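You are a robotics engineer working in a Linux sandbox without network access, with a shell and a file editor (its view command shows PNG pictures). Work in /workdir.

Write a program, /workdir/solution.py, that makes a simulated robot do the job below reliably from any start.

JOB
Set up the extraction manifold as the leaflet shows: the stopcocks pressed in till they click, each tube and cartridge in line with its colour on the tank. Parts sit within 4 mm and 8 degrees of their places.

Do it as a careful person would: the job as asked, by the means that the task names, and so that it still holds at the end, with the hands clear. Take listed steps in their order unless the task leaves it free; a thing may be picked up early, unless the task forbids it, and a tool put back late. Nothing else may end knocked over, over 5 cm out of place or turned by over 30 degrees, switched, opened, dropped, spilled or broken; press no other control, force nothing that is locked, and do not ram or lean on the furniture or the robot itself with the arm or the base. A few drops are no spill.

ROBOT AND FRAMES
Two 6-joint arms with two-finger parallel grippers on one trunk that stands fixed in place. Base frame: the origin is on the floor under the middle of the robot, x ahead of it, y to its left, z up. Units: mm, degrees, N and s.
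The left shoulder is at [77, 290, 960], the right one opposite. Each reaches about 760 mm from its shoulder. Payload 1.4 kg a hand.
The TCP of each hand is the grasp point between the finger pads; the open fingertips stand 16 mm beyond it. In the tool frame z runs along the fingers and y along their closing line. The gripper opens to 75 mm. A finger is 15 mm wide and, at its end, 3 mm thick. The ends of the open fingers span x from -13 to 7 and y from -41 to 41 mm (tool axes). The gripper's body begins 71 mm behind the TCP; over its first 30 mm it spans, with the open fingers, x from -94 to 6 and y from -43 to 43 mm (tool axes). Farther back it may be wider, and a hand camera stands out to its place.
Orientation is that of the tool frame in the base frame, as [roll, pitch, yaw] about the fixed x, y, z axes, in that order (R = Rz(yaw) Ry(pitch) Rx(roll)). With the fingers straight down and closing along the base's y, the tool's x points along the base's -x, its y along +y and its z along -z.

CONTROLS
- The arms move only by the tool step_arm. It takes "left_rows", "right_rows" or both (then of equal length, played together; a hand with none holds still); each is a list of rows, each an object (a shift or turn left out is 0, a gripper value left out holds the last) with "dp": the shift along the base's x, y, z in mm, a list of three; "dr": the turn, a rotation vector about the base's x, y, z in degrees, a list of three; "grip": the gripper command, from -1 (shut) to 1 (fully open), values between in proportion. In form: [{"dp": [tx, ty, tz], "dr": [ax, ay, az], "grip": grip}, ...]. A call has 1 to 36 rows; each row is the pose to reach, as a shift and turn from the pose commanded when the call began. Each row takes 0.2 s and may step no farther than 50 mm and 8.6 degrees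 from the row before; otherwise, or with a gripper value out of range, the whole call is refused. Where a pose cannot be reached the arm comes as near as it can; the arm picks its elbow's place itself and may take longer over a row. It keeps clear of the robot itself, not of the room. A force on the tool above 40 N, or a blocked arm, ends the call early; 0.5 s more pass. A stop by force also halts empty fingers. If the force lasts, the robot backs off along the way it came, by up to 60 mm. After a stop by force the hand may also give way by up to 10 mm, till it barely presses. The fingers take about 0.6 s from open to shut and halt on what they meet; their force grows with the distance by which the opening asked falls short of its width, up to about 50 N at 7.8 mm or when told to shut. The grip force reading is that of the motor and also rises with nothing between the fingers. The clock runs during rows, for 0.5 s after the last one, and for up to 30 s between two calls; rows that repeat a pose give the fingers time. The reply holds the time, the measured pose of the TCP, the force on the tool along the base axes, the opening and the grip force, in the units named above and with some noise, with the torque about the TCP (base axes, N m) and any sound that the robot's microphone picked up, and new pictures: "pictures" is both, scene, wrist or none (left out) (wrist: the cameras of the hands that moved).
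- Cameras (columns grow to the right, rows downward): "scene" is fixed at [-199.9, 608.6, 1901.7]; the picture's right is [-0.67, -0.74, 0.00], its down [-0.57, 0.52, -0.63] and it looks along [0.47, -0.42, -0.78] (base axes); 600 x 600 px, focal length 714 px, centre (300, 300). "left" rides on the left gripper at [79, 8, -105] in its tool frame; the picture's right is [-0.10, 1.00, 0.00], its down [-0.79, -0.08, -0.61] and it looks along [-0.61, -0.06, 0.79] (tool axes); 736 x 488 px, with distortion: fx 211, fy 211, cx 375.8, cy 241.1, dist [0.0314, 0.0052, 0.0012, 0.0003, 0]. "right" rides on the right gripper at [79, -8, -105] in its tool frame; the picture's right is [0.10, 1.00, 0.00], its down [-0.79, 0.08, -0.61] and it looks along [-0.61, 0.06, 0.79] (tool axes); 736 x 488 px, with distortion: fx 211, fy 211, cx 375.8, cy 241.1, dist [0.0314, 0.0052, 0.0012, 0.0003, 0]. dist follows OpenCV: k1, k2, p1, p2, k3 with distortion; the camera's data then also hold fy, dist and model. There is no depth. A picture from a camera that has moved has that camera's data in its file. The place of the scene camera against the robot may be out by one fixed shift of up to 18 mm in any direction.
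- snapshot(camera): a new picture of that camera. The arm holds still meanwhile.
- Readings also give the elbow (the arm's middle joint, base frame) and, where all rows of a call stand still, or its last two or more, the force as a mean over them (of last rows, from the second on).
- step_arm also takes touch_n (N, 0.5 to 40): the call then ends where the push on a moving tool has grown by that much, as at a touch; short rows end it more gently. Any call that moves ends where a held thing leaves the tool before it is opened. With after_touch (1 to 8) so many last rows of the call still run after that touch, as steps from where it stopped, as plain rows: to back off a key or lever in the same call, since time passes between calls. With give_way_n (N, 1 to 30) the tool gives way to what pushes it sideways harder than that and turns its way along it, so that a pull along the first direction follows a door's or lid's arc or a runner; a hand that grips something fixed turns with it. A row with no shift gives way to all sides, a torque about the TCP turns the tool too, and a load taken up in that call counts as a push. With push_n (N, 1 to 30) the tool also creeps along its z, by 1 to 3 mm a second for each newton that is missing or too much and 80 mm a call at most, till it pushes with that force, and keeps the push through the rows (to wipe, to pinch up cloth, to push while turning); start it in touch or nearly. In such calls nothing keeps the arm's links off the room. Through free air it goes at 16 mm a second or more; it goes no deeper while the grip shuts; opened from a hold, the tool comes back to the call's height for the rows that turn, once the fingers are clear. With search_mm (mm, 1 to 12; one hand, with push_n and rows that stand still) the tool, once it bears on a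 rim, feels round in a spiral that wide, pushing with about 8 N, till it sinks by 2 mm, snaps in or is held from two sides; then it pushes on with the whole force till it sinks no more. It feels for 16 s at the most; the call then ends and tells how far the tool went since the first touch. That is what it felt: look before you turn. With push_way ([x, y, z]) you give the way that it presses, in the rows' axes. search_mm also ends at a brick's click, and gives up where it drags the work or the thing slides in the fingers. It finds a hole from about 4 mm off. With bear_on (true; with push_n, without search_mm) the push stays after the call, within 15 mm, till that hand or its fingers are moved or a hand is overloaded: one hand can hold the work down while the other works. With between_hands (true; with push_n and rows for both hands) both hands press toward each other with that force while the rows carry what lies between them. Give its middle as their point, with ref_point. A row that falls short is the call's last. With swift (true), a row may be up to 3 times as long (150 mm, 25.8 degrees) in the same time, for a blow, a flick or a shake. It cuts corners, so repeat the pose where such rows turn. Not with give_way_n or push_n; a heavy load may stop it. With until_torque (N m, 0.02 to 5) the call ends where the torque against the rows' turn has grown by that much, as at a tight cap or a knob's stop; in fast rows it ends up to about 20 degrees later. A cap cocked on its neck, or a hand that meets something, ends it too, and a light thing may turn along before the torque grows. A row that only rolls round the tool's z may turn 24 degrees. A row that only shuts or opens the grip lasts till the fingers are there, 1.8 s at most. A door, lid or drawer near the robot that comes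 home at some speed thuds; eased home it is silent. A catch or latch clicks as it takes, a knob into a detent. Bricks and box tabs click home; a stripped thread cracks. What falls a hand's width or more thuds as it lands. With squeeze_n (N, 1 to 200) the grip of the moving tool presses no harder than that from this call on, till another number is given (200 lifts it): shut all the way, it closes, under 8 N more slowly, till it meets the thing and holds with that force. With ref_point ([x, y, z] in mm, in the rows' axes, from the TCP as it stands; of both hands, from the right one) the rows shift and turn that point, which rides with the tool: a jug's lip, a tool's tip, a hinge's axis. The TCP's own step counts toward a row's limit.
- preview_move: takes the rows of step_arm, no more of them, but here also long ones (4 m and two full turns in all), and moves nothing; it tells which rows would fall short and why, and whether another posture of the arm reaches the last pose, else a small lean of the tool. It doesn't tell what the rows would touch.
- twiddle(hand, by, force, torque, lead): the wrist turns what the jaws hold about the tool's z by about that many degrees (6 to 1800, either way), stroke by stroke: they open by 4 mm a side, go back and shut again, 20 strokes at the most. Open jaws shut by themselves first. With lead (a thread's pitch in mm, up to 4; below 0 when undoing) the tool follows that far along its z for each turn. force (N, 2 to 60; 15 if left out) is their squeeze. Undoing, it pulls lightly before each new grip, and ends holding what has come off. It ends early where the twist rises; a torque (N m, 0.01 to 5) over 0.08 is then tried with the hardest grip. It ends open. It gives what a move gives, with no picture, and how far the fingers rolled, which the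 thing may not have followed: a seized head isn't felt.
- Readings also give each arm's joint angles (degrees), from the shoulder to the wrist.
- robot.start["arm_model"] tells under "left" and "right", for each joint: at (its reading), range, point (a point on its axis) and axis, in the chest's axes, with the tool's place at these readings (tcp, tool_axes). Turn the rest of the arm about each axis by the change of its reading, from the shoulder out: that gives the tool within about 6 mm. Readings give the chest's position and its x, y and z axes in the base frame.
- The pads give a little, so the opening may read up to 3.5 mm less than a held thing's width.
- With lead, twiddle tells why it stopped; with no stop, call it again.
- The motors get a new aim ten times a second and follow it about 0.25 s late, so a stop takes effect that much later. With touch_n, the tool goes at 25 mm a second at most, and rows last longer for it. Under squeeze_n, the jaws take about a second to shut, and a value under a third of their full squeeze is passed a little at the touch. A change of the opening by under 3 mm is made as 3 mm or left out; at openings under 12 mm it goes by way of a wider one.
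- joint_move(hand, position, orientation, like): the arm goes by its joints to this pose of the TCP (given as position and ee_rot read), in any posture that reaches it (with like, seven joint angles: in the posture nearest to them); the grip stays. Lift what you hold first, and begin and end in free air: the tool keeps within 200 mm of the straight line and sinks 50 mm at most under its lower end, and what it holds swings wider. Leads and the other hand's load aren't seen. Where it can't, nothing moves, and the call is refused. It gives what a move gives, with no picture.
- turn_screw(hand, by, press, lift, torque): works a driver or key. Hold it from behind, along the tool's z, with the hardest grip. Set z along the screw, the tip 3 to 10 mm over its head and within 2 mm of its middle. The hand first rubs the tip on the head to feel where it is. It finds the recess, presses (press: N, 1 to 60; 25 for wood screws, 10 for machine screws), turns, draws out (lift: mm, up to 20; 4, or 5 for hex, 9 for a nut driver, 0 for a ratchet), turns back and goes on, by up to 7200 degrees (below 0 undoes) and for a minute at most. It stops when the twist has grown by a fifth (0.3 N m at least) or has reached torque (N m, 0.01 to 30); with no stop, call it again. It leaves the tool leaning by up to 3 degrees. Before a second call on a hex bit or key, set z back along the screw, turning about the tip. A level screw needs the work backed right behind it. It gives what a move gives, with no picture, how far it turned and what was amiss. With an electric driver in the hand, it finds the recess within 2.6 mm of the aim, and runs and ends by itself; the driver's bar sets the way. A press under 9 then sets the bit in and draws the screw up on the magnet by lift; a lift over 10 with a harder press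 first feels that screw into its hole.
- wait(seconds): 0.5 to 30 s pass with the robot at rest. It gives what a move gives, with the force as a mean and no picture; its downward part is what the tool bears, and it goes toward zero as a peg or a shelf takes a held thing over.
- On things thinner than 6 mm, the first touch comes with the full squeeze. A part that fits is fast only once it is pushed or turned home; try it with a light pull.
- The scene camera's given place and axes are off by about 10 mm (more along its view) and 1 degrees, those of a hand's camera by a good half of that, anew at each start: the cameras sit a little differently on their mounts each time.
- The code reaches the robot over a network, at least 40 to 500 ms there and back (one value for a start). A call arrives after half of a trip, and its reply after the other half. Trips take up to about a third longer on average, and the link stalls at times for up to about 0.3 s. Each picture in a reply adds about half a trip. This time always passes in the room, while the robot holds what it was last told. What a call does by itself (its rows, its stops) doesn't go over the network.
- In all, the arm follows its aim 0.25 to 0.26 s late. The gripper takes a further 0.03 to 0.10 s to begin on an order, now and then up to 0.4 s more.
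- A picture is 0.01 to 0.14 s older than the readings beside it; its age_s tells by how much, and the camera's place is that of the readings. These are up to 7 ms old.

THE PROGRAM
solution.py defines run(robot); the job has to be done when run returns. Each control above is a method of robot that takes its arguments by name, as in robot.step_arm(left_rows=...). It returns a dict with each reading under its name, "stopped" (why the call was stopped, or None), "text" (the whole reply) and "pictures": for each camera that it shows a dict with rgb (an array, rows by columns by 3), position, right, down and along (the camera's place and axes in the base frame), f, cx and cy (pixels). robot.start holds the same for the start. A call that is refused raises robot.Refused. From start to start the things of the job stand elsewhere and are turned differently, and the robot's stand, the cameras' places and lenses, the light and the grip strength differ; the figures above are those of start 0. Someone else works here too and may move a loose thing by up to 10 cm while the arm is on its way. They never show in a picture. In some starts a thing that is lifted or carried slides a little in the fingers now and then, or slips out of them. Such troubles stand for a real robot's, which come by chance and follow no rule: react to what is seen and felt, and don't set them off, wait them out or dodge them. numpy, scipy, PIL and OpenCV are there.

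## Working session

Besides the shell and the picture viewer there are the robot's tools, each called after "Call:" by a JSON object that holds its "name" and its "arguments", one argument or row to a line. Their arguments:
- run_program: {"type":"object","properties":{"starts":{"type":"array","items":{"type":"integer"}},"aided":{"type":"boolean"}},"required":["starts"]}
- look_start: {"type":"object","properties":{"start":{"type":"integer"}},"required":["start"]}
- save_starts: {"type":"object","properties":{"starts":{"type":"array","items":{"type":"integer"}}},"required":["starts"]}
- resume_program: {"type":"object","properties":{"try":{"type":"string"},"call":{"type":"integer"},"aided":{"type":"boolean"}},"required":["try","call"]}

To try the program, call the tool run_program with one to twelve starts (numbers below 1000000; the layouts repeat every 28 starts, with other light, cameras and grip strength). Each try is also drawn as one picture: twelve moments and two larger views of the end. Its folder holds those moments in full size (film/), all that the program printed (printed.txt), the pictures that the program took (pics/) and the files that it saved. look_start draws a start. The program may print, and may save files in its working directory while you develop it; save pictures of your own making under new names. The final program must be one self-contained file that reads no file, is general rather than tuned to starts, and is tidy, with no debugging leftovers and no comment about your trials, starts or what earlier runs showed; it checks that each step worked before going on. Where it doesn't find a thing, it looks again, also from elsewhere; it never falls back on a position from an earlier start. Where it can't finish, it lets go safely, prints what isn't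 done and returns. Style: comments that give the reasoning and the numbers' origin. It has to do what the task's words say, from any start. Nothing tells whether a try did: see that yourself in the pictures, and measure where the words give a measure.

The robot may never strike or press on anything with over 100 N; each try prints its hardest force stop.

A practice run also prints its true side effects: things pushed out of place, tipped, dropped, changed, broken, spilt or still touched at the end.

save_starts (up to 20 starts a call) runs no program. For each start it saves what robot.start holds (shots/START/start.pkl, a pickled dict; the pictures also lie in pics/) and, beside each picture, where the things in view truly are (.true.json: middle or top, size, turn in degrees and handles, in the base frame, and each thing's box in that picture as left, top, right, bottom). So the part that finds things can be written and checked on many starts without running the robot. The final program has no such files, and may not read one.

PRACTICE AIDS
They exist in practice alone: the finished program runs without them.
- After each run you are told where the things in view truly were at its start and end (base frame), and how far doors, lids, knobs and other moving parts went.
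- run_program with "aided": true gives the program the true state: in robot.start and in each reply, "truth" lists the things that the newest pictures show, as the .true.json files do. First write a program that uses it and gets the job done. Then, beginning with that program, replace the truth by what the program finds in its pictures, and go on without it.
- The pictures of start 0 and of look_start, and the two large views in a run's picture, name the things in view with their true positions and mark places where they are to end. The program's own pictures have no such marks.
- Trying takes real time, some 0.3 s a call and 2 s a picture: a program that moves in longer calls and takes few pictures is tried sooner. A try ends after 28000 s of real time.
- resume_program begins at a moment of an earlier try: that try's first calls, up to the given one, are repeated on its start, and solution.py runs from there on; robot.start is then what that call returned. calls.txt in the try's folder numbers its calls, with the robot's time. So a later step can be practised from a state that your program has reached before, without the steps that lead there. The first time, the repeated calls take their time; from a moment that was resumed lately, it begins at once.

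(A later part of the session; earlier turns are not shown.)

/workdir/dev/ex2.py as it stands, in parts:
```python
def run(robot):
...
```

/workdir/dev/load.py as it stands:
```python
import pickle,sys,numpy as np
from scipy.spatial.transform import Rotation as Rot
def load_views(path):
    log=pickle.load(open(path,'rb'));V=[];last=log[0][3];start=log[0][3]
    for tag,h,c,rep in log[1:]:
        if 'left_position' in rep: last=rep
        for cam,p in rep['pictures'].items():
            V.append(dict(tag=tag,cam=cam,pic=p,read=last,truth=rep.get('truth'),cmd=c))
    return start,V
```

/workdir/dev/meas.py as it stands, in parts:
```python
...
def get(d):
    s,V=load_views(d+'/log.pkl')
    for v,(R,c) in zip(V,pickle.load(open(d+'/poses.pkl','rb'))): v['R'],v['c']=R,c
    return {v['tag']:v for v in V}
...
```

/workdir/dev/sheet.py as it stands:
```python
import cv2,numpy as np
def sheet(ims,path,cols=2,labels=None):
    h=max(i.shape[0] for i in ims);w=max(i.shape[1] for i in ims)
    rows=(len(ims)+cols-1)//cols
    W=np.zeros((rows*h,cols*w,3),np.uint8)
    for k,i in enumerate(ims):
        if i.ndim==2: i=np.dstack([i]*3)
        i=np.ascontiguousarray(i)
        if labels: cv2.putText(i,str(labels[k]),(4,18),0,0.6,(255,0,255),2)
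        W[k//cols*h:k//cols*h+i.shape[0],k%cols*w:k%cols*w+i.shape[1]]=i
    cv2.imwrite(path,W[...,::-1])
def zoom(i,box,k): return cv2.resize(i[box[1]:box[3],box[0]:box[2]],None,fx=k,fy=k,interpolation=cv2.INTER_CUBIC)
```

View /workdir/tmp/s0.png

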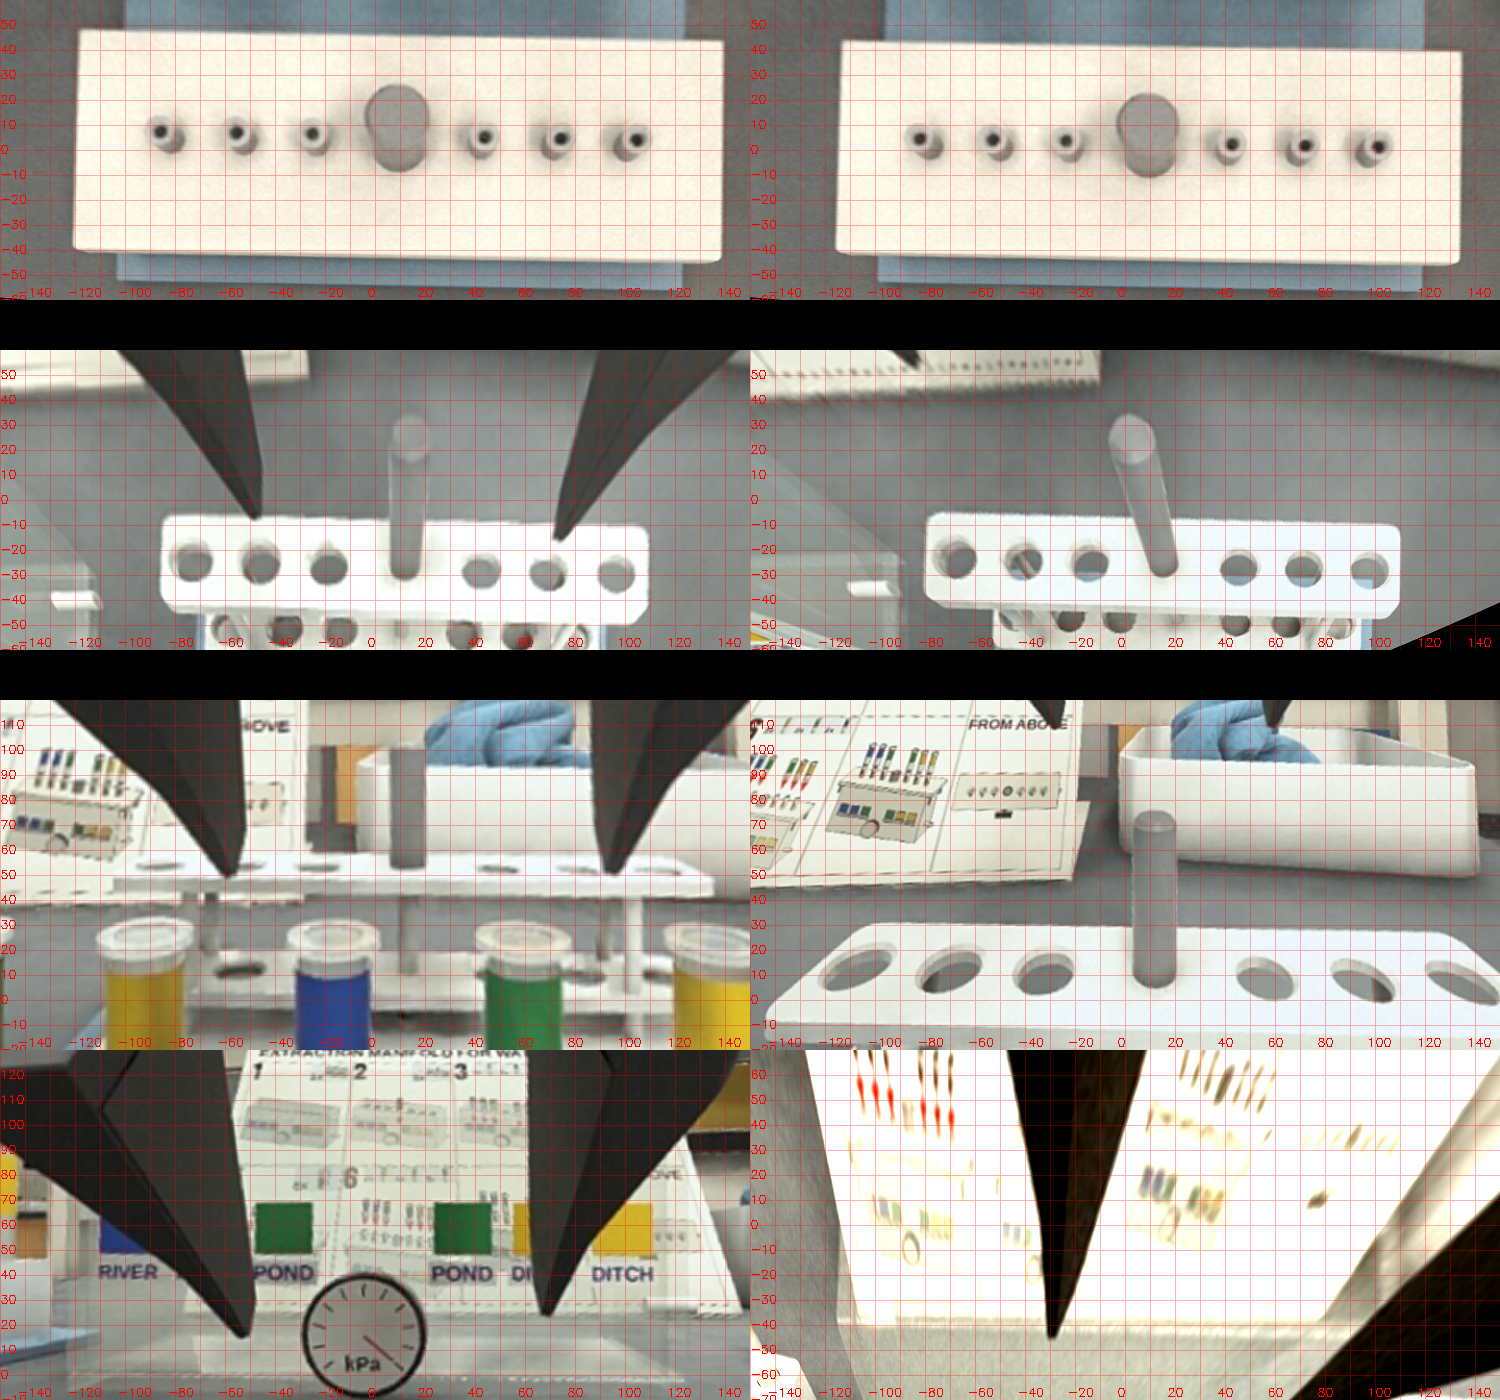

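```bash
cd /workdir; python3 -c "
import sys;sys.path.insert(0,'dev')
from meas import *
P=get('runs/004_start0');Q=get('runs/004_start6')
def g(i): return (255*(i/255.)**0.55).astype(np.uint8)
def z(v,box,k): return g(zoom(v['pic']['rgb'][::-1,::-1],box,k))
ims=[z(P['r3'],(180,80,570,280),1.9),z(P['r33'],(180,80,570,280),1.9),z(P['l31'],(310,185,410,305),4.5),z(Q['l31'],(310,185,410,305),4.5)]
print(P['r33']['read']['right_width'],P['r32']['read']['right_width'])
ims[2]=np.hstack([ims[2][:,:370],z(P['r32o'],(310,185,410,305),4.5)[:,:370]])
ims[3]=np.hstack([ims[3][:,:370],z(Q['r32o'],(310,185,410,305),4.5)[:,:370]])
sheet(ims,'tmp/s0.png',2)
"
```

```text
19.0 0.0
```

View /workdir/tmp/s0.png

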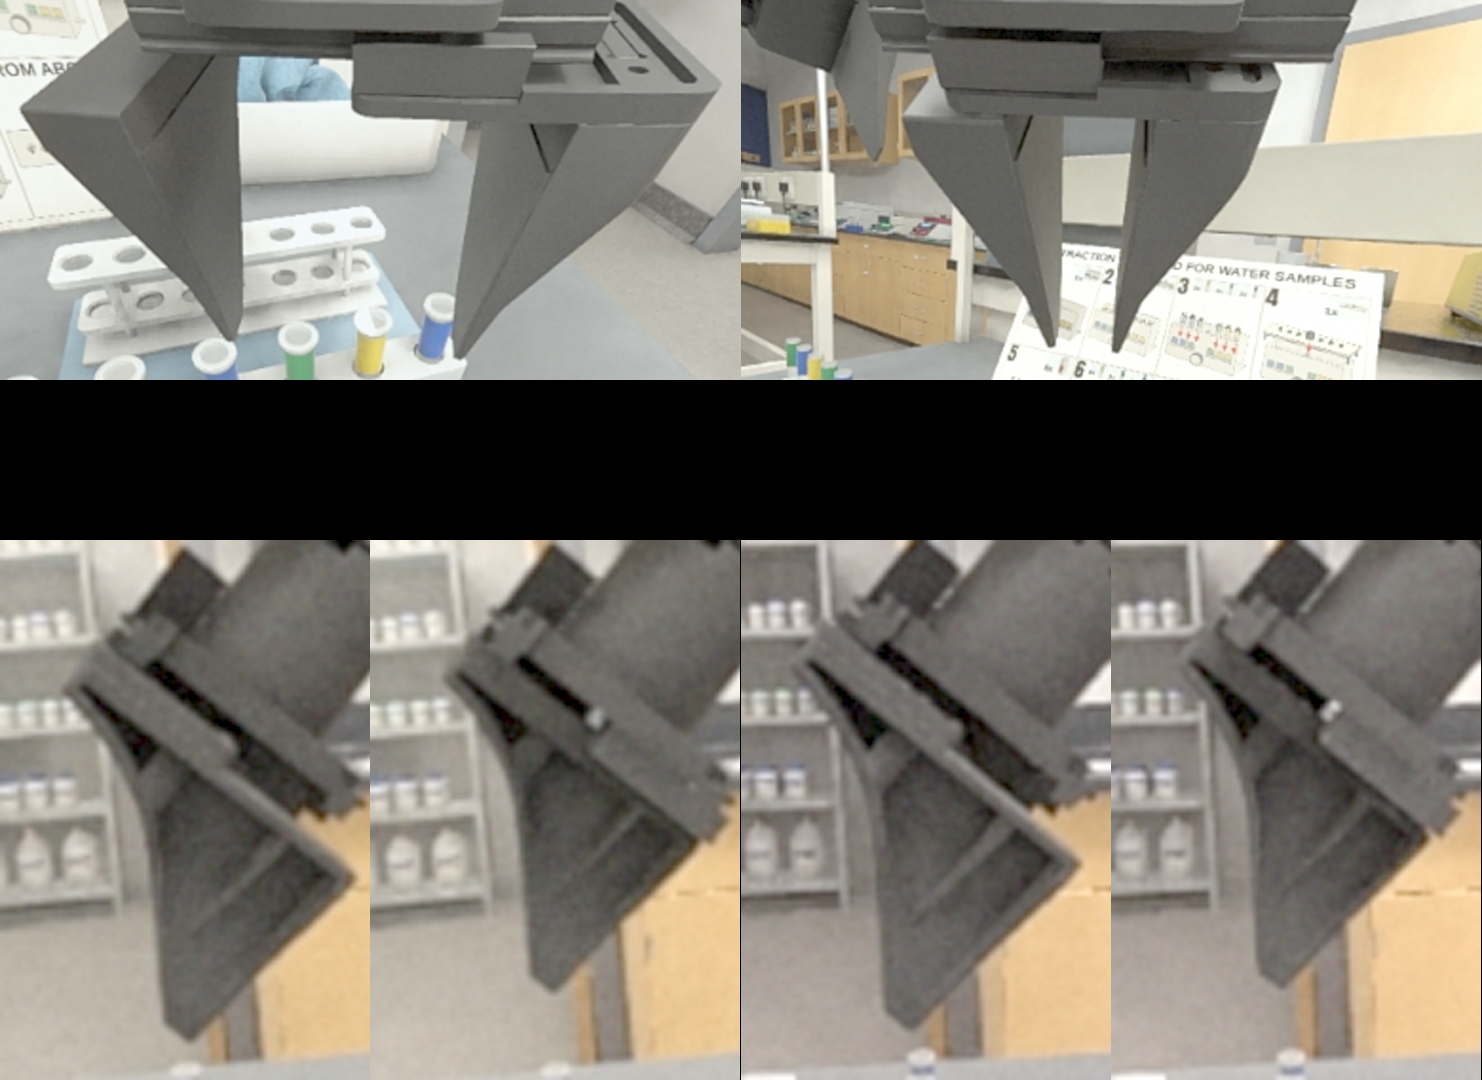

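```bash
cd /workdir; mkdir -p src; cat > src/a_head.py <<'EOF'
import cv2
import numpy as np
from scipy.spatial import ConvexHull
from scipy.spatial.transform import Rotation

X, Y, Z = np.eye(3)


# ---------------------------------------------------------------- poses

def pose(position=(0, 0, 0), rotation=np.eye(3)):
    T = np.eye(4)
    T[:3, :3], T[:3, 3] = rotation, position
    return T


def turn(degrees):
    """The rotation matrix of a rotation vector given in degrees."""
    return cv2.Rodrigues(np.radians(np.asarray(degrees, float)))[0]


def turn_of(R):
    return np.degrees(Rotation.from_matrix(R[:3, :3]).as_rotvec())


def inverse(T):
    return pose(-T[:3, :3].T @ T[:3, 3], T[:3, :3].T)


def apply(T, points):
    return np.asarray(points, float) @ T[:3, :3].T + T[:3, 3]


def unit(v):
    return v / (np.linalg.norm(v, axis=-1, keepdims=True) + 1e-12)


EOF
cat > src/b_shape.py <<'EOF'
# ---------------------------------------------------------------- shapes

# How the inside of an edge compares with what lies beyond it in a picture.
LIGHT, DARK, VIVID, ANY = range(4)


class Shape:
    """A thing as the cameras see it: sampled edges, and convex solids that hide what is behind them."""

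    def __init__(self, spacing=4.1):
        self.spacing = spacing
        self.edges = np.zeros((0, 16))   # place, tangent, outward, seen face, hidden face, tone
        self.flanks = np.zeros((0, 5))   # point of an upright cylinder's axis, radius, tone
        self.corners = []                # the corners of each solid
        self.faces = []                  # and its planes

    def add(self, place, tangent, outward, seen, hidden, tone):
        columns = [np.broadcast_to(v, place.shape) for v in (place, tangent, outward, seen, hidden)]
        self.edges = np.vstack([self.edges, np.column_stack(columns + [np.full(len(place), tone)])])

    def solid(self, corners):
        self.corners.append(np.array(corners, float))
        self.faces.append(np.unique(ConvexHull(corners).equations.round(6), axis=0))

    def line(self, a, b, outward, seen, hidden, tone, trim=1.5):
        a, b = np.array(a, float), np.array(b, float)
        length = np.linalg.norm(b - a)
        if length > 2 * trim:
            along = np.linspace(trim, length - trim, int(length / self.spacing) + 2)
            self.add(a + np.outer(along, unit(b - a)), unit(b - a), outward, seen, hidden, tone)

    def spokes(self, radius, axes=(X, Y)):
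        angles = np.linspace(0, 2 * np.pi, max(12, int(7 * radius / self.spacing)), endpoint=False)
        return np.outer(np.cos(angles), axes[0]) + np.outer(np.sin(angles), axes[1])

    def box(self, x, y, z, tone=None, trim=4.0):
        """Of a box only the outline counts: the edges between a seen and a hidden face."""
        spans = np.array([x, y, z], float)
        self.solid([(a, b, c) for a in x for b in y for c in z])
        for k in range(3 if tone is not None else 0):
            i, j = (k + 1) % 3, (k + 2) % 3
            for low_i, low_j in np.ndindex(2, 2):
                ends = np.zeros((2, 3))
                ends[:, k], ends[:, i], ends[:, j] = spans[k], spans[i, low_i], spans[j, low_j]
                one, other = np.eye(3)[i] * (2 * low_i - 1), np.eye(3)[j] * (2 * low_j - 1)
                if k < 2:
                    self.line(*ends, one + other, one, other, tone, trim)
                    self.line(*ends, one + other, other, one, tone, trim)

    def cylinder(self, x, z, radius, tone=None, rims="", opaque=True):
        """An upright cylinder at (x, 0). Rims: t, b its top's and bottom's outline; n the top's near arc."""
        out = self.spokes(radius)
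        low, high = (x * X + h * Z + radius * out for h in z)
        if opaque:
            self.solid(np.vstack([low, high]))
        if tone is None:
            return
        along = np.cross(Z, out)
        if "t" in rims:
            self.add(high, along, out + Z, Z, out, tone)
        if "n" in rims:
            self.add(high, along, Z, out, -out, tone)
        if "b" in rims:
            self.add(low, along, -Z, out, -out, tone)
        heights = np.linspace(z[0] + 1.5, z[1] - 1.5, int((z[1] - z[0]) / self.spacing * 1.5) + 1)
        self.flanks = np.vstack([self.flanks, [(x, 0, h, radius, tone) for h in heights]])

    def disc(self, centre, radius, tone, axes=(X, Y)):
        out, face = self.spokes(radius, axes), np.cross(*axes)
        self.add(centre + radius * out, np.cross(face, out), out, face, -face, tone)

    def outline(self, eye):
        """Places, tangents, outward directions and tones of the edges, and which of them face the eye."""
        place, tangent, outward, seen, hidden = np.split(self.edges[:, :15], 5, axis=1)
        sight = unit(eye - place)
        facing = ((seen * sight).sum(1) > 0.2) & ((hidden * sight).sum(1) < 0)
        axis, radius, tone = self.flanks[:, :3], self.flanks[:, 3:4], self.flanks[:, 4]
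        level = (eye - axis) * (1, 1, 0)
        near = np.minimum(radius / np.linalg.norm(level, axis=1, keepdims=True), 0.99)
        sides = [near * unit(level) + sign * np.sqrt(1 - near ** 2) * np.cross(Z, unit(level)) for sign in (1, -1)]
        upright = np.tile(Z, (2 * len(axis), 1))
        return (np.vstack([place] + [axis + radius * side for side in sides]), np.vstack([tangent, upright]),
                np.vstack([outward] + sides), np.r_[self.edges[:, 15], tone, tone].astype(int),
                np.r_[facing, np.ones(len(upright), bool)])

    def hides(self, eye, points):
        """Which points lie behind a solid, seen from the eye. Solids shrink a little, to spare their own edges."""
        hidden = np.zeros(len(points), bool)
        for faces in self.faces:
            start = faces[:, :3] @ eye + faces[:, 3] + 0.3
            rate = (points - eye) @ faces[:, :3].T + 1e-9
            cross = -start / rate
            enter = np.where(rate < 0, cross, 0).max(1)
            hidden |= enter < np.minimum(np.where(rate > 0, cross, 1).min(1), 1)
        return hidden


# ---------------------------------------------------------------- pictures

class Picture:
    def __init__(self, data):
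        self.rgb = np.asarray(data["rgb"], np.float32)
        self.focus = np.array([data["f"], data.get("fy", data["f"])])
        self.middle = np.array([data["cx"], data["cy"]])
        self.distortion = data.get("dist", np.zeros(5))
        axes = Rotation.from_matrix(np.array([data["right"], data["down"], data["along"]]).T).as_matrix()
        self.given = pose(data["position"], axes)

    def pixels(self, points):
        """Pixels of points in the camera's frame, by OpenCV's lens model."""
        depth = np.maximum(points[..., 2], 1.0)
        x, y = points[..., 0] / depth, points[..., 1] / depth
        k1, k2, p1, p2, k3 = self.distortion
        r = x * x + y * y
        gain = 1 + r * (k1 + r * (k2 + r * k3))
        bent = np.stack([x * gain + 2 * p1 * x * y + p2 * (r + 2 * x * x),
                         y * gain + 2 * p2 * x * y + p1 * (r + 2 * y * y)], -1)
        return np.clip(bent * self.focus + self.middle, -1e4, 1e4)

    def shows(self, pixels, margin=6):
        return ((pixels > margin) & (pixels < np.array(self.rgb.shape[1::-1]) - 1 - margin)).all(-1)

    def sample(self, pixels):
        """Colours at an array of rows by columns of pixels."""
        return cv2.remap(self.rgb, pixels.astype(np.float32), None, cv2.INTER_CUBIC, borderMode=cv2.BORDER_REPLICATE)

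    def find_edges(self, pixels, normals, tones, spread):
        """For each expected edge point: how far along its normal the picture has it, and its contrast there.

        Spread is how far off the expectation may be, in pixels. A contrast of 0 means that none was found."""
        reach = min(2.5 * spread.max(), 40) + 3
        steps = np.arange(-reach, reach + 0.1, 0.5)
        line = pixels[:, None] + steps[:, None] * normals[:, None]
        beside = normals[:, None, ::-1] * (1, -1)
        profile = sum(self.sample(line + k * beside) for k in (-1, 0, 1)) / 3
        slope = np.linalg.norm(profile[:, 4:-2] - profile[:, 2:-4], axis=2) / np.sqrt(3)
        inside, outside = profile[:, :-6], profile[:, 6:]
        steps = steps[3:-3]
        lighter = inside.mean(2) - outside.mean(2)
        richer = np.ptp(inside, axis=2) - np.ptp(outside, axis=2)
        contrast = np.choose(tones[:, None], [lighter, -lighter, np.where(richer > 20, richer, 0), np.abs(lighter)])
        peak = np.zeros(slope.shape, bool)
        peak[:, 1:-1] = (slope[:, 1:-1] > slope[:, :-2]) & (slope[:, 1:-1] >= slope[:, 2:])
        # A step of 10 grey levels stands clear of the grain; beyond 60, nearness alone decides.
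        score = peak * (contrast > 10) * np.minimum(contrast, 60) * np.exp(-0.5 * (steps / spread[:, None]) ** 2)
        rows, best = np.arange(len(pixels)), np.clip(score.argmax(1), 1, len(steps) - 2)
        before, at, after = (slope[rows, best + k] for k in (-1, 0, 1))
        offset = steps[best] + 0.25 * (before - after) / np.minimum(before - 2 * at + after, -1e-6)
        found = (score[rows, best] > 0) & (np.abs(steps[best]) < 2.5 * spread)
        return np.where(found, offset, 0), found * contrast[rows, best], np.sign(lighter[rows, best])


EOF
cat > dev/geo.py <<'EOF'
exec(open('/workdir/src/a_head.py').read()+open('/workdir/src/b_shape.py').read())
G=dict(p0=34.,p1=64.,p2=96.,
 lid_x=134.,lid_y=46.,lid_lo=30.,lid_top=40.,knob_r=12.,knob_top=64.,port_r=5.5,port_top=47.,port_hole=2.4,leg_x=126.,leg_y=30.,leg_r=3.,
 rk_x=109.5,rk_y=19.,rk_top=60.,rk_lo=56.,rk_hole=9.5,post_r=6.,post_top=110.,rb_x=109.5,rb_y=32.5,rb_top=4.,rm_top=26.,
 tk_y=-36.,lab_w=11.5,lab_lo=49.,lab_hi=71.,g_y=-62.,g_z=30.,g_r=18.,g_r2=20.,tk_x=120.,tk_top=125.,
 tb_r=8.2,tb_lo=65.,tb_hi=95.,ts_x=118.,ts_y=15.,ts_top=50.,
 cb_r=7.7,cb_lo=40.,cb_hi=68.,cf_r=10.,cf_top=75.,cf_hole=6.,cs_x=118.,cs_y=15.,cs_top=38.,
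 ss_y=-68.5,ss_x=113.,ss_w=9.,ss_top=12.,sc_r=6.,sc_top=36.,sc_hole=2.4,h_lo=14.,h_hi=28.,h_y0=-14.,h_y1=-10.,h_w=1.5,
 ml_x=135.,ml_y0=-180.,ml_y1=25.,mr_x=125.,mr_y0=-85.,mr_y1=150.)
def ports(g): return [-g['p2'],-g['p1'],-g['p0'],g['p0'],g['p1'],g['p2']]
ROW=np.arange(-100,101,40.)
def lid(g):
    s=Shape();s.box((-g['lid_x'],g['lid_x']),(-g['lid_y'],g['lid_y']),(g['lid_lo'],g['lid_top']),LIGHT)
    s.cylinder(0,(g['lid_top'],g['knob_top']),g['knob_r'],DARK,'tb')
    for x in ports(g):
        s.cylinder(x,(g['lid_top'],g['port_top']),g['port_r'],DARK,'tb');s.disc(np.array([x,0,g['port_top']]),g['port_hole'],DARK)
    return s
def rack(g):
    s=Shape();s.box((-g['rk_x'],g['rk_x']),(-g['rk_y'],g['rk_y']),(g['rk_lo'],g['rk_top']),LIGHT,7)
    s.box((-g['rb_x'],g['rb_x']),(-g['rb_y'],g['rb_y']),(0,g['rb_top']),LIGHT,7)
    s.box((-g['rk_x'],g['rk_x']),(-g['rk_y'],g['rk_y']),(g['rm_top']-4,g['rm_top']))
    s.cylinder(0,(g['rk_top'],g['post_top']),g['post_r'],ANY,'tb')
    for x in ports(g): s.disc(np.array([x,0,g['rk_top']]),g['rk_hole'],DARK)
    return s
def tank(g):
    s=Shape();y=g['tk_y']
    for x in ports(g):
        a,b,lo,hi=x-g['lab_w'],x+g['lab_w'],g['lab_lo'],g['lab_hi']
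        for p,q,o in (((a,y,lo),(a,y,hi),-X),((b,y,lo),(b,y,hi),X),((a,y,lo),(b,y,lo),-Z),((a,y,hi),(b,y,hi),Z)): s.line(p,q,o,-Y,Y,VIVID,3)
    s.disc(np.array([0,g['g_y'],g['g_z']]),g['g_r'],LIGHT,(X,Z))
    return s
def tubes(g):
    s=Shape();s.box((-g['ts_x'],g['ts_x']),(-g['ts_y'],g['ts_y']),(0,g['ts_top']),LIGHT,6)
    s.box((-g['ml_x'],g['ml_x']),(g['ml_y0'],g['ml_y1']),(-8,0),VIVID,6)
    for x in ROW: s.cylinder(x,(g['tb_lo'],g['tb_hi']),g['tb_r'],VIVID,'nb')
    return s
def carts(g):
    s=Shape();s.box((-g['cs_x'],g['cs_x']),(-g['cs_y'],g['cs_y']),(0,g['cs_top']),LIGHT,6)
    s.box((-g['mr_x'],g['mr_x']),(g['mr_y0'],g['mr_y1']),(-8,0),VIVID,6)
    for x in ROW:
        s.cylinder(x,(g['cb_lo'],g['cb_hi']),g['cb_r'],VIVID,'nb');s.cylinder(x,(g['cf_top']-2,g['cf_top']),g['cf_r']);s.disc(np.array([x,0,g['cf_top']]),g['cf_r'],LIGHT)
    return s
def cocks(g):
    s=Shape();s.box((-g['ss_x'],g['ss_x']),(-g['ss_w'],g['ss_w']),(0,g['ss_top']),LIGHT,6)
    for x in ROW:
        s.cylinder(x,(g['ss_top'],g['sc_top']),g['sc_r'],LIGHT,'t');s.disc(np.array([x,0,g['sc_top']]),g['sc_hole'],DARK)
        s.box((x-g['h_w'],x+g['h_w']),(g['h_y0'],g['h_y1']),(g['h_lo'],g['h_hi']),VIVID,1)
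        for sx in (-1,1):
            for yy,sy in ((g['h_y0'],-1),(g['h_y1'],1)):
                a,b=(x+sx*g['h_w'],yy,g['h_lo']),(x+sx*g['h_w'],yy,g['h_hi'])
                s.line(a,b,sx*X+sy*Y,sx*X,sy*Y,VIVID);s.line(a,b,sx*X+sy*Y,sy*Y,sx*X,VIVID)
    s.edges[:,1]+=g['ss_y'];s.shift=g['ss_y']
    return s
SH=dict(lid=lid,rack=rack,tank=tank,tubes=tubes,carts=carts,cocks=cocks)
EOF
sed -i "s/    s.edges\[:,1\]+=g\['ss_y'\];s.shift=g\['ss_y'\]//" dev/geo.py
python3 - <<'EOF'
import json,numpy as np
# offsets between the things of each mat, over all layouts
D={}
for n in range(28):
    th={}
    for c in ['scene','left','right']:
        for t in json.load(open(f'/workdir/shots/{n}/pics/000_{c}.true.json'))['things']: th[(t['name'],tuple(t['centre']))]=t
    by={}
    for (nm,c),t in th.items(): by.setdefault(nm,[]).append(t)
    for row,others in (('collection tube',['manifold lid']),('extraction cartridge',['manifold rack','stopcock'])):
        P=np.array(sorted([t['centre'][:2] for t in by[row]],key=lambda p:-p[1]));m=P.mean(0);a=np.linalg.svd(P-m)[2][0];a*=np.sign(-a[1]);b=np.array([-a[1],a[0]])
        for o in others:
            d=np.array(by[o][0]['centre'][:2])-m;D.setdefault(o,[]).append((d@a,d@b,by[o][0]['yaw']-np.degrees(np.arctan2(a[1],a[0]))))
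for o,l in D.items(): print(o,np.mean(l,0),np.std(l,0))
EOF
```

```text
manifold lid [ 1.29302065e-02 -1.25012637e+02 -3.23204200e-02] [0.38351057 0.30175064 0.27946927]
manifold rack [-1.17430536e-02  1.09890000e+02  3.25172274e-02] [0.40732717 0.33617133 0.31492016]
stopcock [-9.99544092e+01 -6.89364257e+01  3.25172274e-02] [0.38206241 0.3410457  0.31492016]
```

```bash
cd /workdir; cat > dev/gfit.py <<'EOF'
import sys,pickle,os
sys.path.insert(0,'dev')
from geo import *
from meas import get
from sheet import *
np.set_printoptions(precision=2,suppress=True,linewidth=170)
def truth_poses(tr):
    by={}
    for t in tr: by.setdefault(t['name'],[]).append(t)
    def one(n):
        t=by[n][0];return pose([*t['centre'][:2],t['foot_top_z'][0]],turn([0,0,t['yaw']]))
    def row(n):
        P=np.array([t['centre'][:2] for t in by[n]]);m=P.mean(0);a=np.linalg.svd(P-m)[2][0];a*=np.sign(-a[1])
        return pose([*m,748],turn([0,0,np.degrees(np.arctan2(a[1],a[0]))]))
    B=dict(tank=one('manifold tank'),rack=one('manifold rack'),lid=one('manifold lid'),tubes=row('collection tube'),carts=row('extraction cartridge'))
    B['cocks']=B['carts']@pose([0,-69,0]);return B
def inc(d): return pose(d[:3],turn(d[3:]))
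class Run:
    def __init__(s,d):
        s.V=[v for k,v in get(d).items() if not k.endswith('o')];s.B=truth_poses(s.V[0]['truth']);s.lid0=[t['centre'] for t in s.V[0]['truth'] if 'lid' in t['name']][0]
        s.mask={}
        for c in ('left','right'):
            Gm=np.array([v['pic']['rgb'].max(2) for v in s.V if v['cam']==c])
            m=(np.percentile(Gm,70,axis=0)<100).astype(np.uint8); m[:190]=0;m[:,:140]=0;m[:,600:]=0
            s.mask[c]=cv2.dilate(m,np.ones((7,7),np.uint8))
        for v in s.V:
            v['P']=Picture(v['pic']);v['P'].rgb=v['pic']['rgb'];v['T0']=pose(v['c'],v['R']);v['T']=v['T0'].copy()
            v['lidok']=[t['centre'] for t in v['truth'] if 'lid' in t['name']][0]==s.lid0
def visible(run,v,S,name):
    B=run.B[name];eye=apply(inverse(B),v['T'][:3,3]);P,T,O,tone,ok=S[name].outline(eye)
    M=inverse(v['T'])@B;Pc=apply(M,P);uv=v['P'].pixels(Pc);ok=ok&(Pc[:,2]>30)&v['P'].shows(uv)&(np.linalg.norm(Pc,axis=1)<450)
    i=np.nonzero(ok)[0];i=i[run.mask[v['cam']][uv[i,1].astype(int),uv[i,0].astype(int)]==0]
    for n2,s2 in S.items():
        if len(i): N=inverse(run.B[n2])@B;i=i[~s2.hides(apply(N,eye),apply(N,P[i]))]
    t=unit(v['P'].pixels(apply(M,P[i]+.1*T[i]))-uv[i]);n=t[:,::-1]*(1,-1);n*=np.sign(((v['P'].pixels(apply(M,P[i]+.1*O[i]))-uv[i])*n).sum(1))[:,None]
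    return i,P[i],uv[i],n,tone[i],eye
def draw(run,v,S,k=2,box=None,meas=False):
    im=cv2.resize(v['pic']['rgb'],None,fx=k,fy=k,interpolation=cv2.INTER_CUBIC)
    for name in S:
        i,P,uv,n,tone,eye=visible(run,v,S,name)
        for p in uv: cv2.circle(im,tuple(int(round(a)) for a in (p+.5)*k-.5),1 if k>2 else 0,(255,0,255),-1)
    im=im[::-1,::-1]
    return im if box is None else im[box[1]*k:box[3]*k,box[0]*k:box[2]*k]
if __name__=='__main__':
    r=Run('runs/004_start0');S={n:f(G) for n,f in SH.items()}
    for v in r.V: v['T']=pose([0,8,0])@v['T0']
    P={v['tag']:v for v in r.V}
    sheet([draw(r,P[t],S,2,(180,150,550,400)) for t in ('r3','r10','r12','r28','l39','l43')],'tmp/s0.png',2)
EOF
python3 dev/gfit.py
```

```text
(no output)
```

View /workdir/tmp/s0.png

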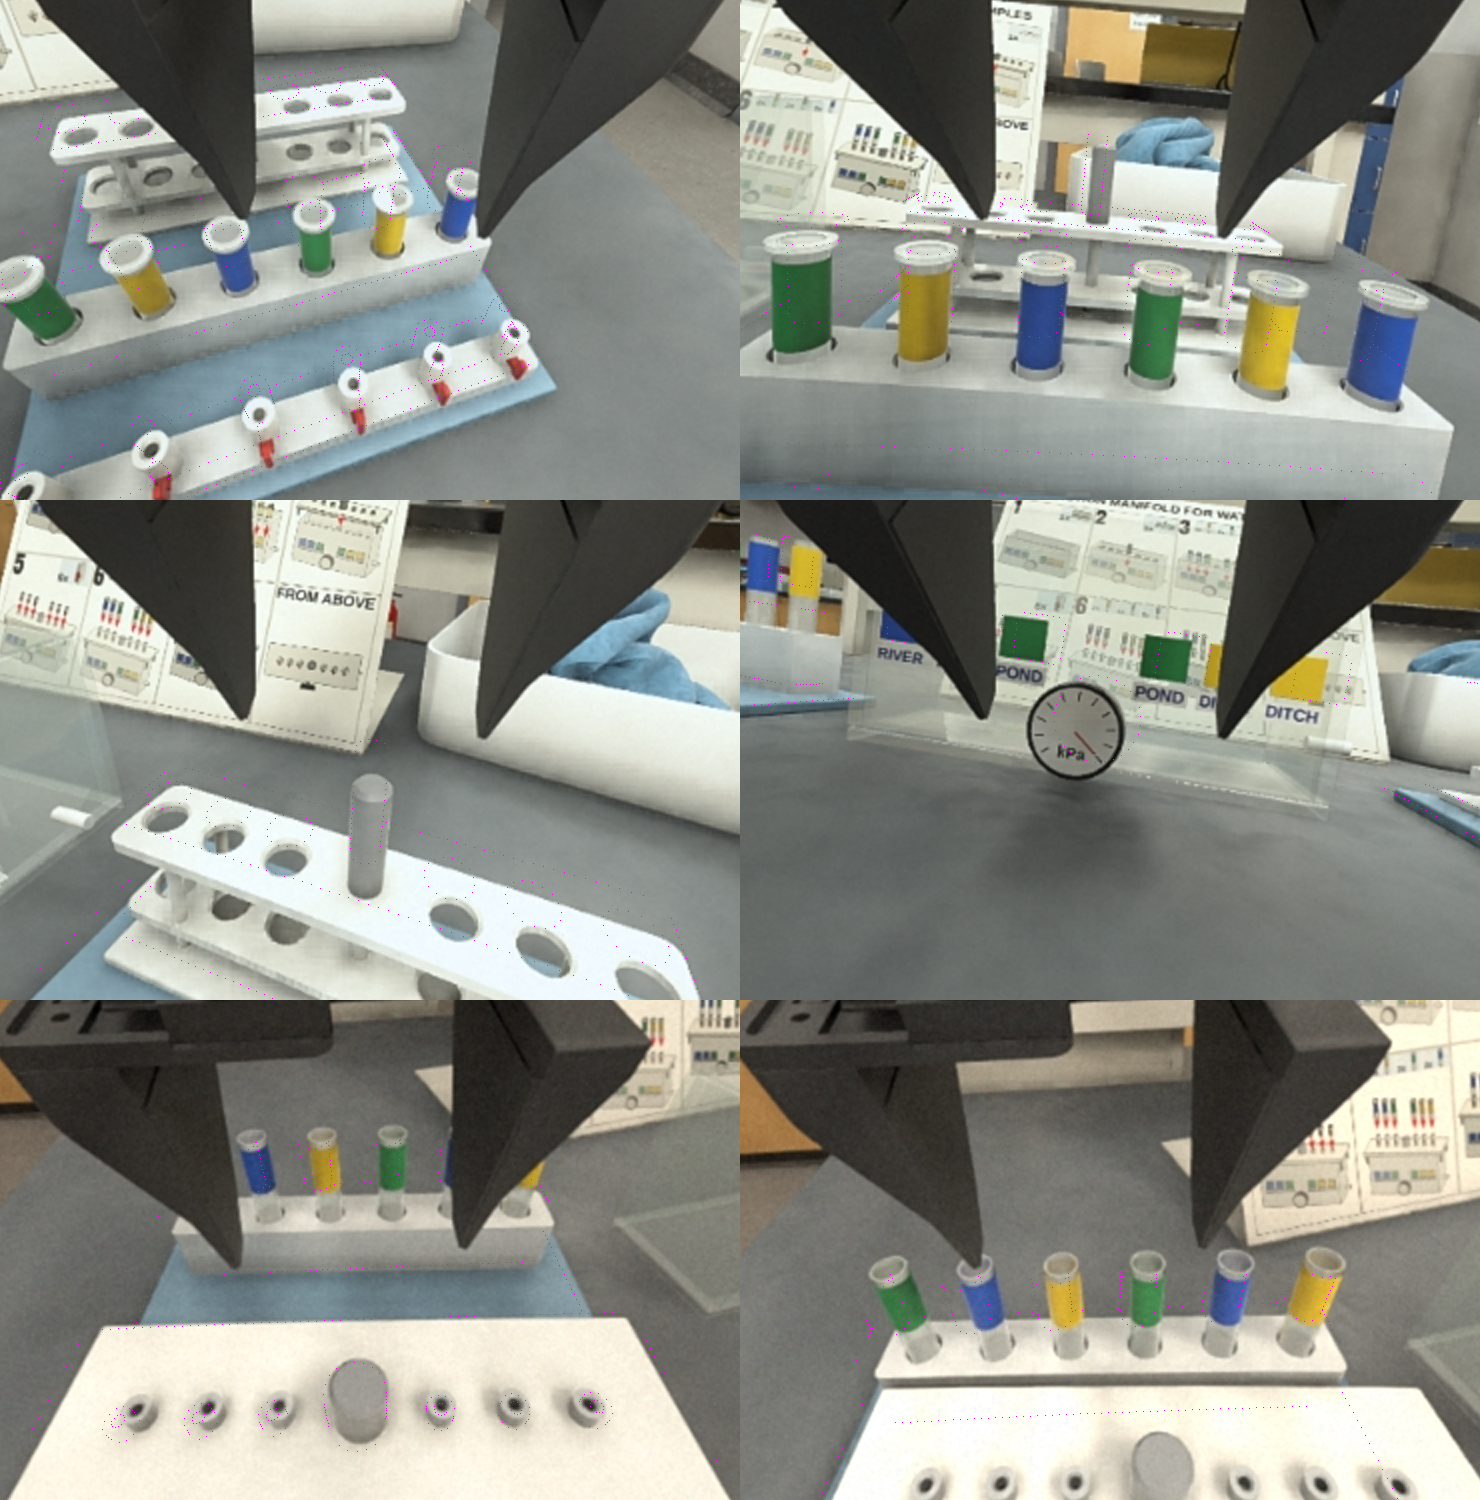

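```bash
cd /workdir; cat > dev/gfit2.py <<'EOF'
from gfit import *
def skew(a): return np.array([[0,-a[2],a[1]],[a[2],0,-a[0]],[-a[1],a[0],0]])
def adj(T): R=T[:3,:3];k=np.pi/180;return np.block([[R,skew(T[:3,3])@R*k],[np.zeros((3,3)),R*k]])
def fit(runs,G,sched,G0=None,fixed=()):
    G0=dict(G0 or G);keys=[k for k in G if k not in fixed];n=len(keys);pri=[5.]*n
    def new(s): pri.extend(s);return slice(len(pri)-len(s),len(pri))
    for r in runs:
        r.B0=dict(r.B);r.sb={b:new([.3,.3,.02,.01,.01,.3 if b in('tank','rack','lid') else .1] if b!='cocks' else [.5,.5,.02,.01,.01,.1]) for b in r.B}
        r.sg={c:new([15]*3+[2]*3) for c in('left','right')};r.bl={c:new([.3]) for c in('left','right')}
        for v in r.V: v['s']=new([1.]*3+[.12]*3);v['Ts']=v['T'].copy()
    pri=np.array(pri);x=np.zeros(len(pri));x[:n]=[G[k]-G0[k] for k in keys];C=pose([480,0,850])
    for it,(spread,geo) in enumerate(sched):
        for i,k in enumerate(keys): G[k]=G0[k]+x[i]
        S={b:f(G) for b,f in SH.items()};dS={b:[] for b in S}
        if geo:
            for b in S:
                for i,k in enumerate(keys):
                    s2=SH[b]({**G,k:G[k]+1e-4})
                    if s2.edges.shape==S[b].edges.shape and s2.flanks.shape==S[b].flanks.shape and (np.abs(s2.edges-S[b].edges).max()>1e-9 or (len(s2.flanks) and np.abs(s2.flanks-S[b].flanks).max()>1e-9)): dS[b].append((i,s2))
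        H=np.diag(1/pri**2);g=-x/pri**2;st={b:[] for b in S}
        for r in runs:
            for b in r.B: r.B[b]=r.B0[b]@inc(x[r.sb[b]])
            for v in r.V:
                v['T']=C@inc(x[r.sg[v['cam']]])@inverse(C)@v['Ts']@inc(x[v['s']]);v['P'].rgb=v['pic']['rgb'].astype(np.float32)
                for b in S:
                    if b=='lid' and not v['lidok']: continue
                    i,P,uv,nn,tone,eye=visible(r,v,S,b)
                    if len(i)<5: continue
                    off,con,sg=v['P'].find_edges(uv,nn,tone,np.full(len(i),spread));ok=con>0
                    off=off-sg*x[r.bl[v['cam']]]
                    W=apply(r.B[b],P);Ti=inverse(v['T']);gr=np.stack([((v['P'].pixels(apply(Ti,W+.1*e))-uv)*nn).sum(1)/.1 for e in np.eye(3)],1)
                    Jt=np.c_[gr,np.cross(W,gr)];cols=[np.arange(len(pri))[s] for s in (r.sb[b],r.sg[v['cam']],v['s'],r.bl[v['cam']])]
                    Js=[Jt@adj(r.B[b]),-Jt@adj(C),-Jt@adj(v['T']),sg[:,None]]
                    for k,s2 in dS[b]: cols.append([k]);Js.append((((s2.outline(eye)[0][i]-P)/1e-4)@r.B[b][:3,:3].T*gr).sum(1)[:,None])
                    cols=np.concatenate(cols);Jm=np.hstack(Js);c=max(.35,spread*.5);w=ok/(1+(off/c)**2)**2/max(.5,c)**2
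                    H[np.ix_(cols,cols)]+=Jm.T@(Jm*w[:,None]);g[cols]+=Jm.T@(w*off);st[b].append(np.where(ok,np.abs(off),9))
                v['P'].rgb=None
        x+=np.linalg.solve(H,g)
        print(it,spread,{b:(round(np.median(np.concatenate(l)),2),round((np.concatenate(l)<1).mean(),2)) for b,l in st.items()} if it%4==3 else '',flush=True) if it%4==3 else 0
    sd=np.sqrt(np.diag(np.linalg.inv(H)))
    print(' '.join('%s=%.2f(%.2f)'%(k,G[k],sd[i]) for i,k in enumerate(keys)))
    for r in runs: print({c:(x[s],x[r.bl[c]]) for c,s in r.sg.items()},{b:x[s][[0,1,5]] for b,s in r.sb.items()})
    return G
if __name__=='__main__':
    runs=[Run('runs/004_start0'),Run('runs/004_start6')]
    for r in runs:
        for v in r.V: v['T']=pose([0,8,0])@v['T0']
    G=fit(runs,dict(G),[(7,0)]*4+[(5,0)]*2+[(4,1)]*4+[(2.5,1)]*4+[(1.5,1)]*4+[(1,1)]*2)
    pickle.dump((G,[([v['T'] for v in r.V],r.B) for r in runs]),open('tmp/gfit.pkl','wb'))
    S={n:f(G) for n,f in SH.items()};r=runs[0];P={v['tag']:v for v in r.V}
    sheet([draw(r,P[t],S,3,b) for t,b in (('r3',(180,180,430,380)),('r10',(180,180,430,380)),('r12',(200,260,450,460)),('r28',(200,150,450,350)),('l39',(200,200,450,400)),('l44',(250,200,500,400)))],'tmp/s0.png',2)
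EOF
time python3 dev/gfit2.py 2>&1 | sed 's/np.float64//g'
```

```text
3 7 {'lid': ((1.24), (0.43)), 'rack': ((6.16), (0.08)), 'tank': ((1.17), (0.46)), 'tubes': ((1.92), (0.36)), 'carts': ((9.0), (0.07)), 'cocks': ((7.47), (0.08))}
7 4 {'lid': ((0.5), (0.67)), 'rack': ((4.69), (0.15)), 'tank': ((0.47), (0.77)), 'tubes': ((0.85), (0.53)), 'carts': ((9.0), (0.09)), 'cocks': ((5.28), (0.14))}
11 2.5 {'lid': ((0.22), (0.84)), 'rack': ((3.78), (0.21)), 'tank': ((0.27), (0.92)), 'tubes': ((0.45), (0.64)), 'carts': ((9.0), (0.13)), 'cocks': ((4.2), (0.2))}
15 1.5 {'lid': ((0.19), (0.87)), 'rack': ((9.0), (0.24)), 'tank': ((0.24), (0.92)), 'tubes': ((0.37), (0.66)), 'carts': ((9.0), (0.15)), 'cocks': ((9.0), (0.26))}
19 1 {'lid': ((0.18), (0.87)), 'rack': ((9.0), (0.26)), 'tank': ((0.22), (0.93)), 'tubes': ((0.32), (0.67)), 'carts': ((9.0), (0.15)), 'cocks': ((9.0), (0.29))}
p0=34.08(0.02) p1=64.16(0.02) p2=94.20(0.03) lid_x=133.47(0.05) lid_y=45.52(0.02) lid_lo=26.91(0.07) lid_top=35.74(0.07) knob_r=11.82(0.02) knob_top=61.11(0.12) port_r=5.99(0.02) port_top=44.21(0.07) port_hole=2.56(0.02) leg_x=126.00(5.00) leg_y=30.00(5.00) leg_r=3.00(5.00) rk_x=104.47(0.08) rk_y=16.71(0.08) rk_top=62.03(0.08) rk_lo=58.07(0.09) rk_hole=7.61(0.05) post_r=4.09(0.03) post_top=115.14(0.17) rb_x=103.36(0.10) rb_y=27.36(0.11) rb_top=13.29(0.23) rm_top=26.00(5.00) tk_y=-36.29(0.24) lab_w=11.40(0.01) lab_lo=51.45(0.05) lab_hi=72.19(0.05) g_y=-61.58(0.24) g_z=25.89(0.06) g_r=18.39(0.02) g_r2=20.00(5.00) tk_x=120.00(5.00) tk_top=125.00(5.00) tb_r=8.11(0.01) tb_lo=62.43(0.06) tb_hi=94.53(0.06) ts_x=116.68(0.08) ts_y=17.69(0.06) ts_top=43.53(0.14) cb_r=6.85(0.05) cb_lo=38.22(0.22) cb_hi=64.86(0.11) cf_r=9.48(0.04) cf_top=74.61(0.08) cf_hole=6.00(5.00) cs_x=115.24(0.12) cs_y=14.39(0.08) cs_top=37.82(0.14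) ss_y=-68.50(5.00) ss_x=113.96(0.09) ss_w=8.35(0.04) ss_top=12.56(0.10) sc_r=5.88(0.02) sc_top=32.05(0.08) sc_hole=1.91(0.04) h_lo=12.80(0.14) h_hi=20.46(0.13) h_y0=-13.37(0.09) h_y1=-7.95(0.06) h_w=2.22(0.04) ml_x=137.92(0.05) ml_y0=-179.03(0.07) ml_y1=27.10(0.12) mr_x=121.73(0.05) mr_y0=-86.97(0.17) mr_y1=142.87(0.18)
{'left': (array([-1.03, -0.19,  3.19, -0.  , -1.01,  0.75]), array([0.21])), 'right': (array([-0.83,  0.13,  2.19,  0.19, -1.18,  0.74]), array([0.14]))} {'tank': array([-6.65,  1.07, -0.8 ]), 'rack': array([-0.3 , -0.09,  4.23]), 'lid': array([ 2.31, -0.18, -0.28]), 'tubes': array([ 3.91,  0.17, -0.66]), 'carts': array([ 0.73,  0.9 , -0.42]), 'cocks': array([ 0.42, -1.06, -0.39])}
{'left': (array([ 1.2 , -1.75,  0.16, -0.02, -1.1 , -0.32]), array([0.18])), 'right': (array([ 2.64, -2.64, -0.92,  0.25, -1.02, -0.12]), array([0.09]))} {'tank': array([-5.21, -1.07, -1.3 ]), 'rack': array([ 0.96,  2.08, -1.93]), 'lid': array([ 0.52, -1.  , -1.82]), 'tubes': array([ 3.27, -0.68, -1.4 ]), 'carts': array([ 0.44,  0.6 , -0.57]), 'cocks': array([-0.05, -1.05, -0.2 ])}
Traceback (most recent call last):
  File "/workdir/dev/gfit2.py", line 51, in <module>
    sheet([draw(r,P[t],S,3,b) for t,b in (('r3',(180,180,430,380)),('r10',(180,180,430,380)),('r12',(200,260,450,460)),('r28',(200,150,450,350)),('l39',(200,200,450,400)),('l44',(250,200,500,400)))],'tmp/s0.png',2)
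           ~~~~^^^^^^^^^^^^^^
  File "/workdir/dev/gfit.py", line 40, in draw
    i,P,uv,n,tone,eye=visible(run,v,S,name)
                      ~~~~~~~^^^^^^^^^^^^^^
  File "/workdir/dev/gfit.py", line 31, in visible
    M=inverse(v['T'])@B;Pc=apply(M,P);uv=v['P'].pixels(Pc);ok=ok&(Pc[:,2]>30)&v['P'].shows(uv)&(np.linalg.norm(Pc,axis=1)<450)
                                                                              ~~~~~~~~~~~~^^^^
  File "<string>", line 158, in shows
AttributeError: 'NoneType' object has no attribute 'shape'
real	2m43.126s
user	2m42.000s
sys	0m0.614s
```

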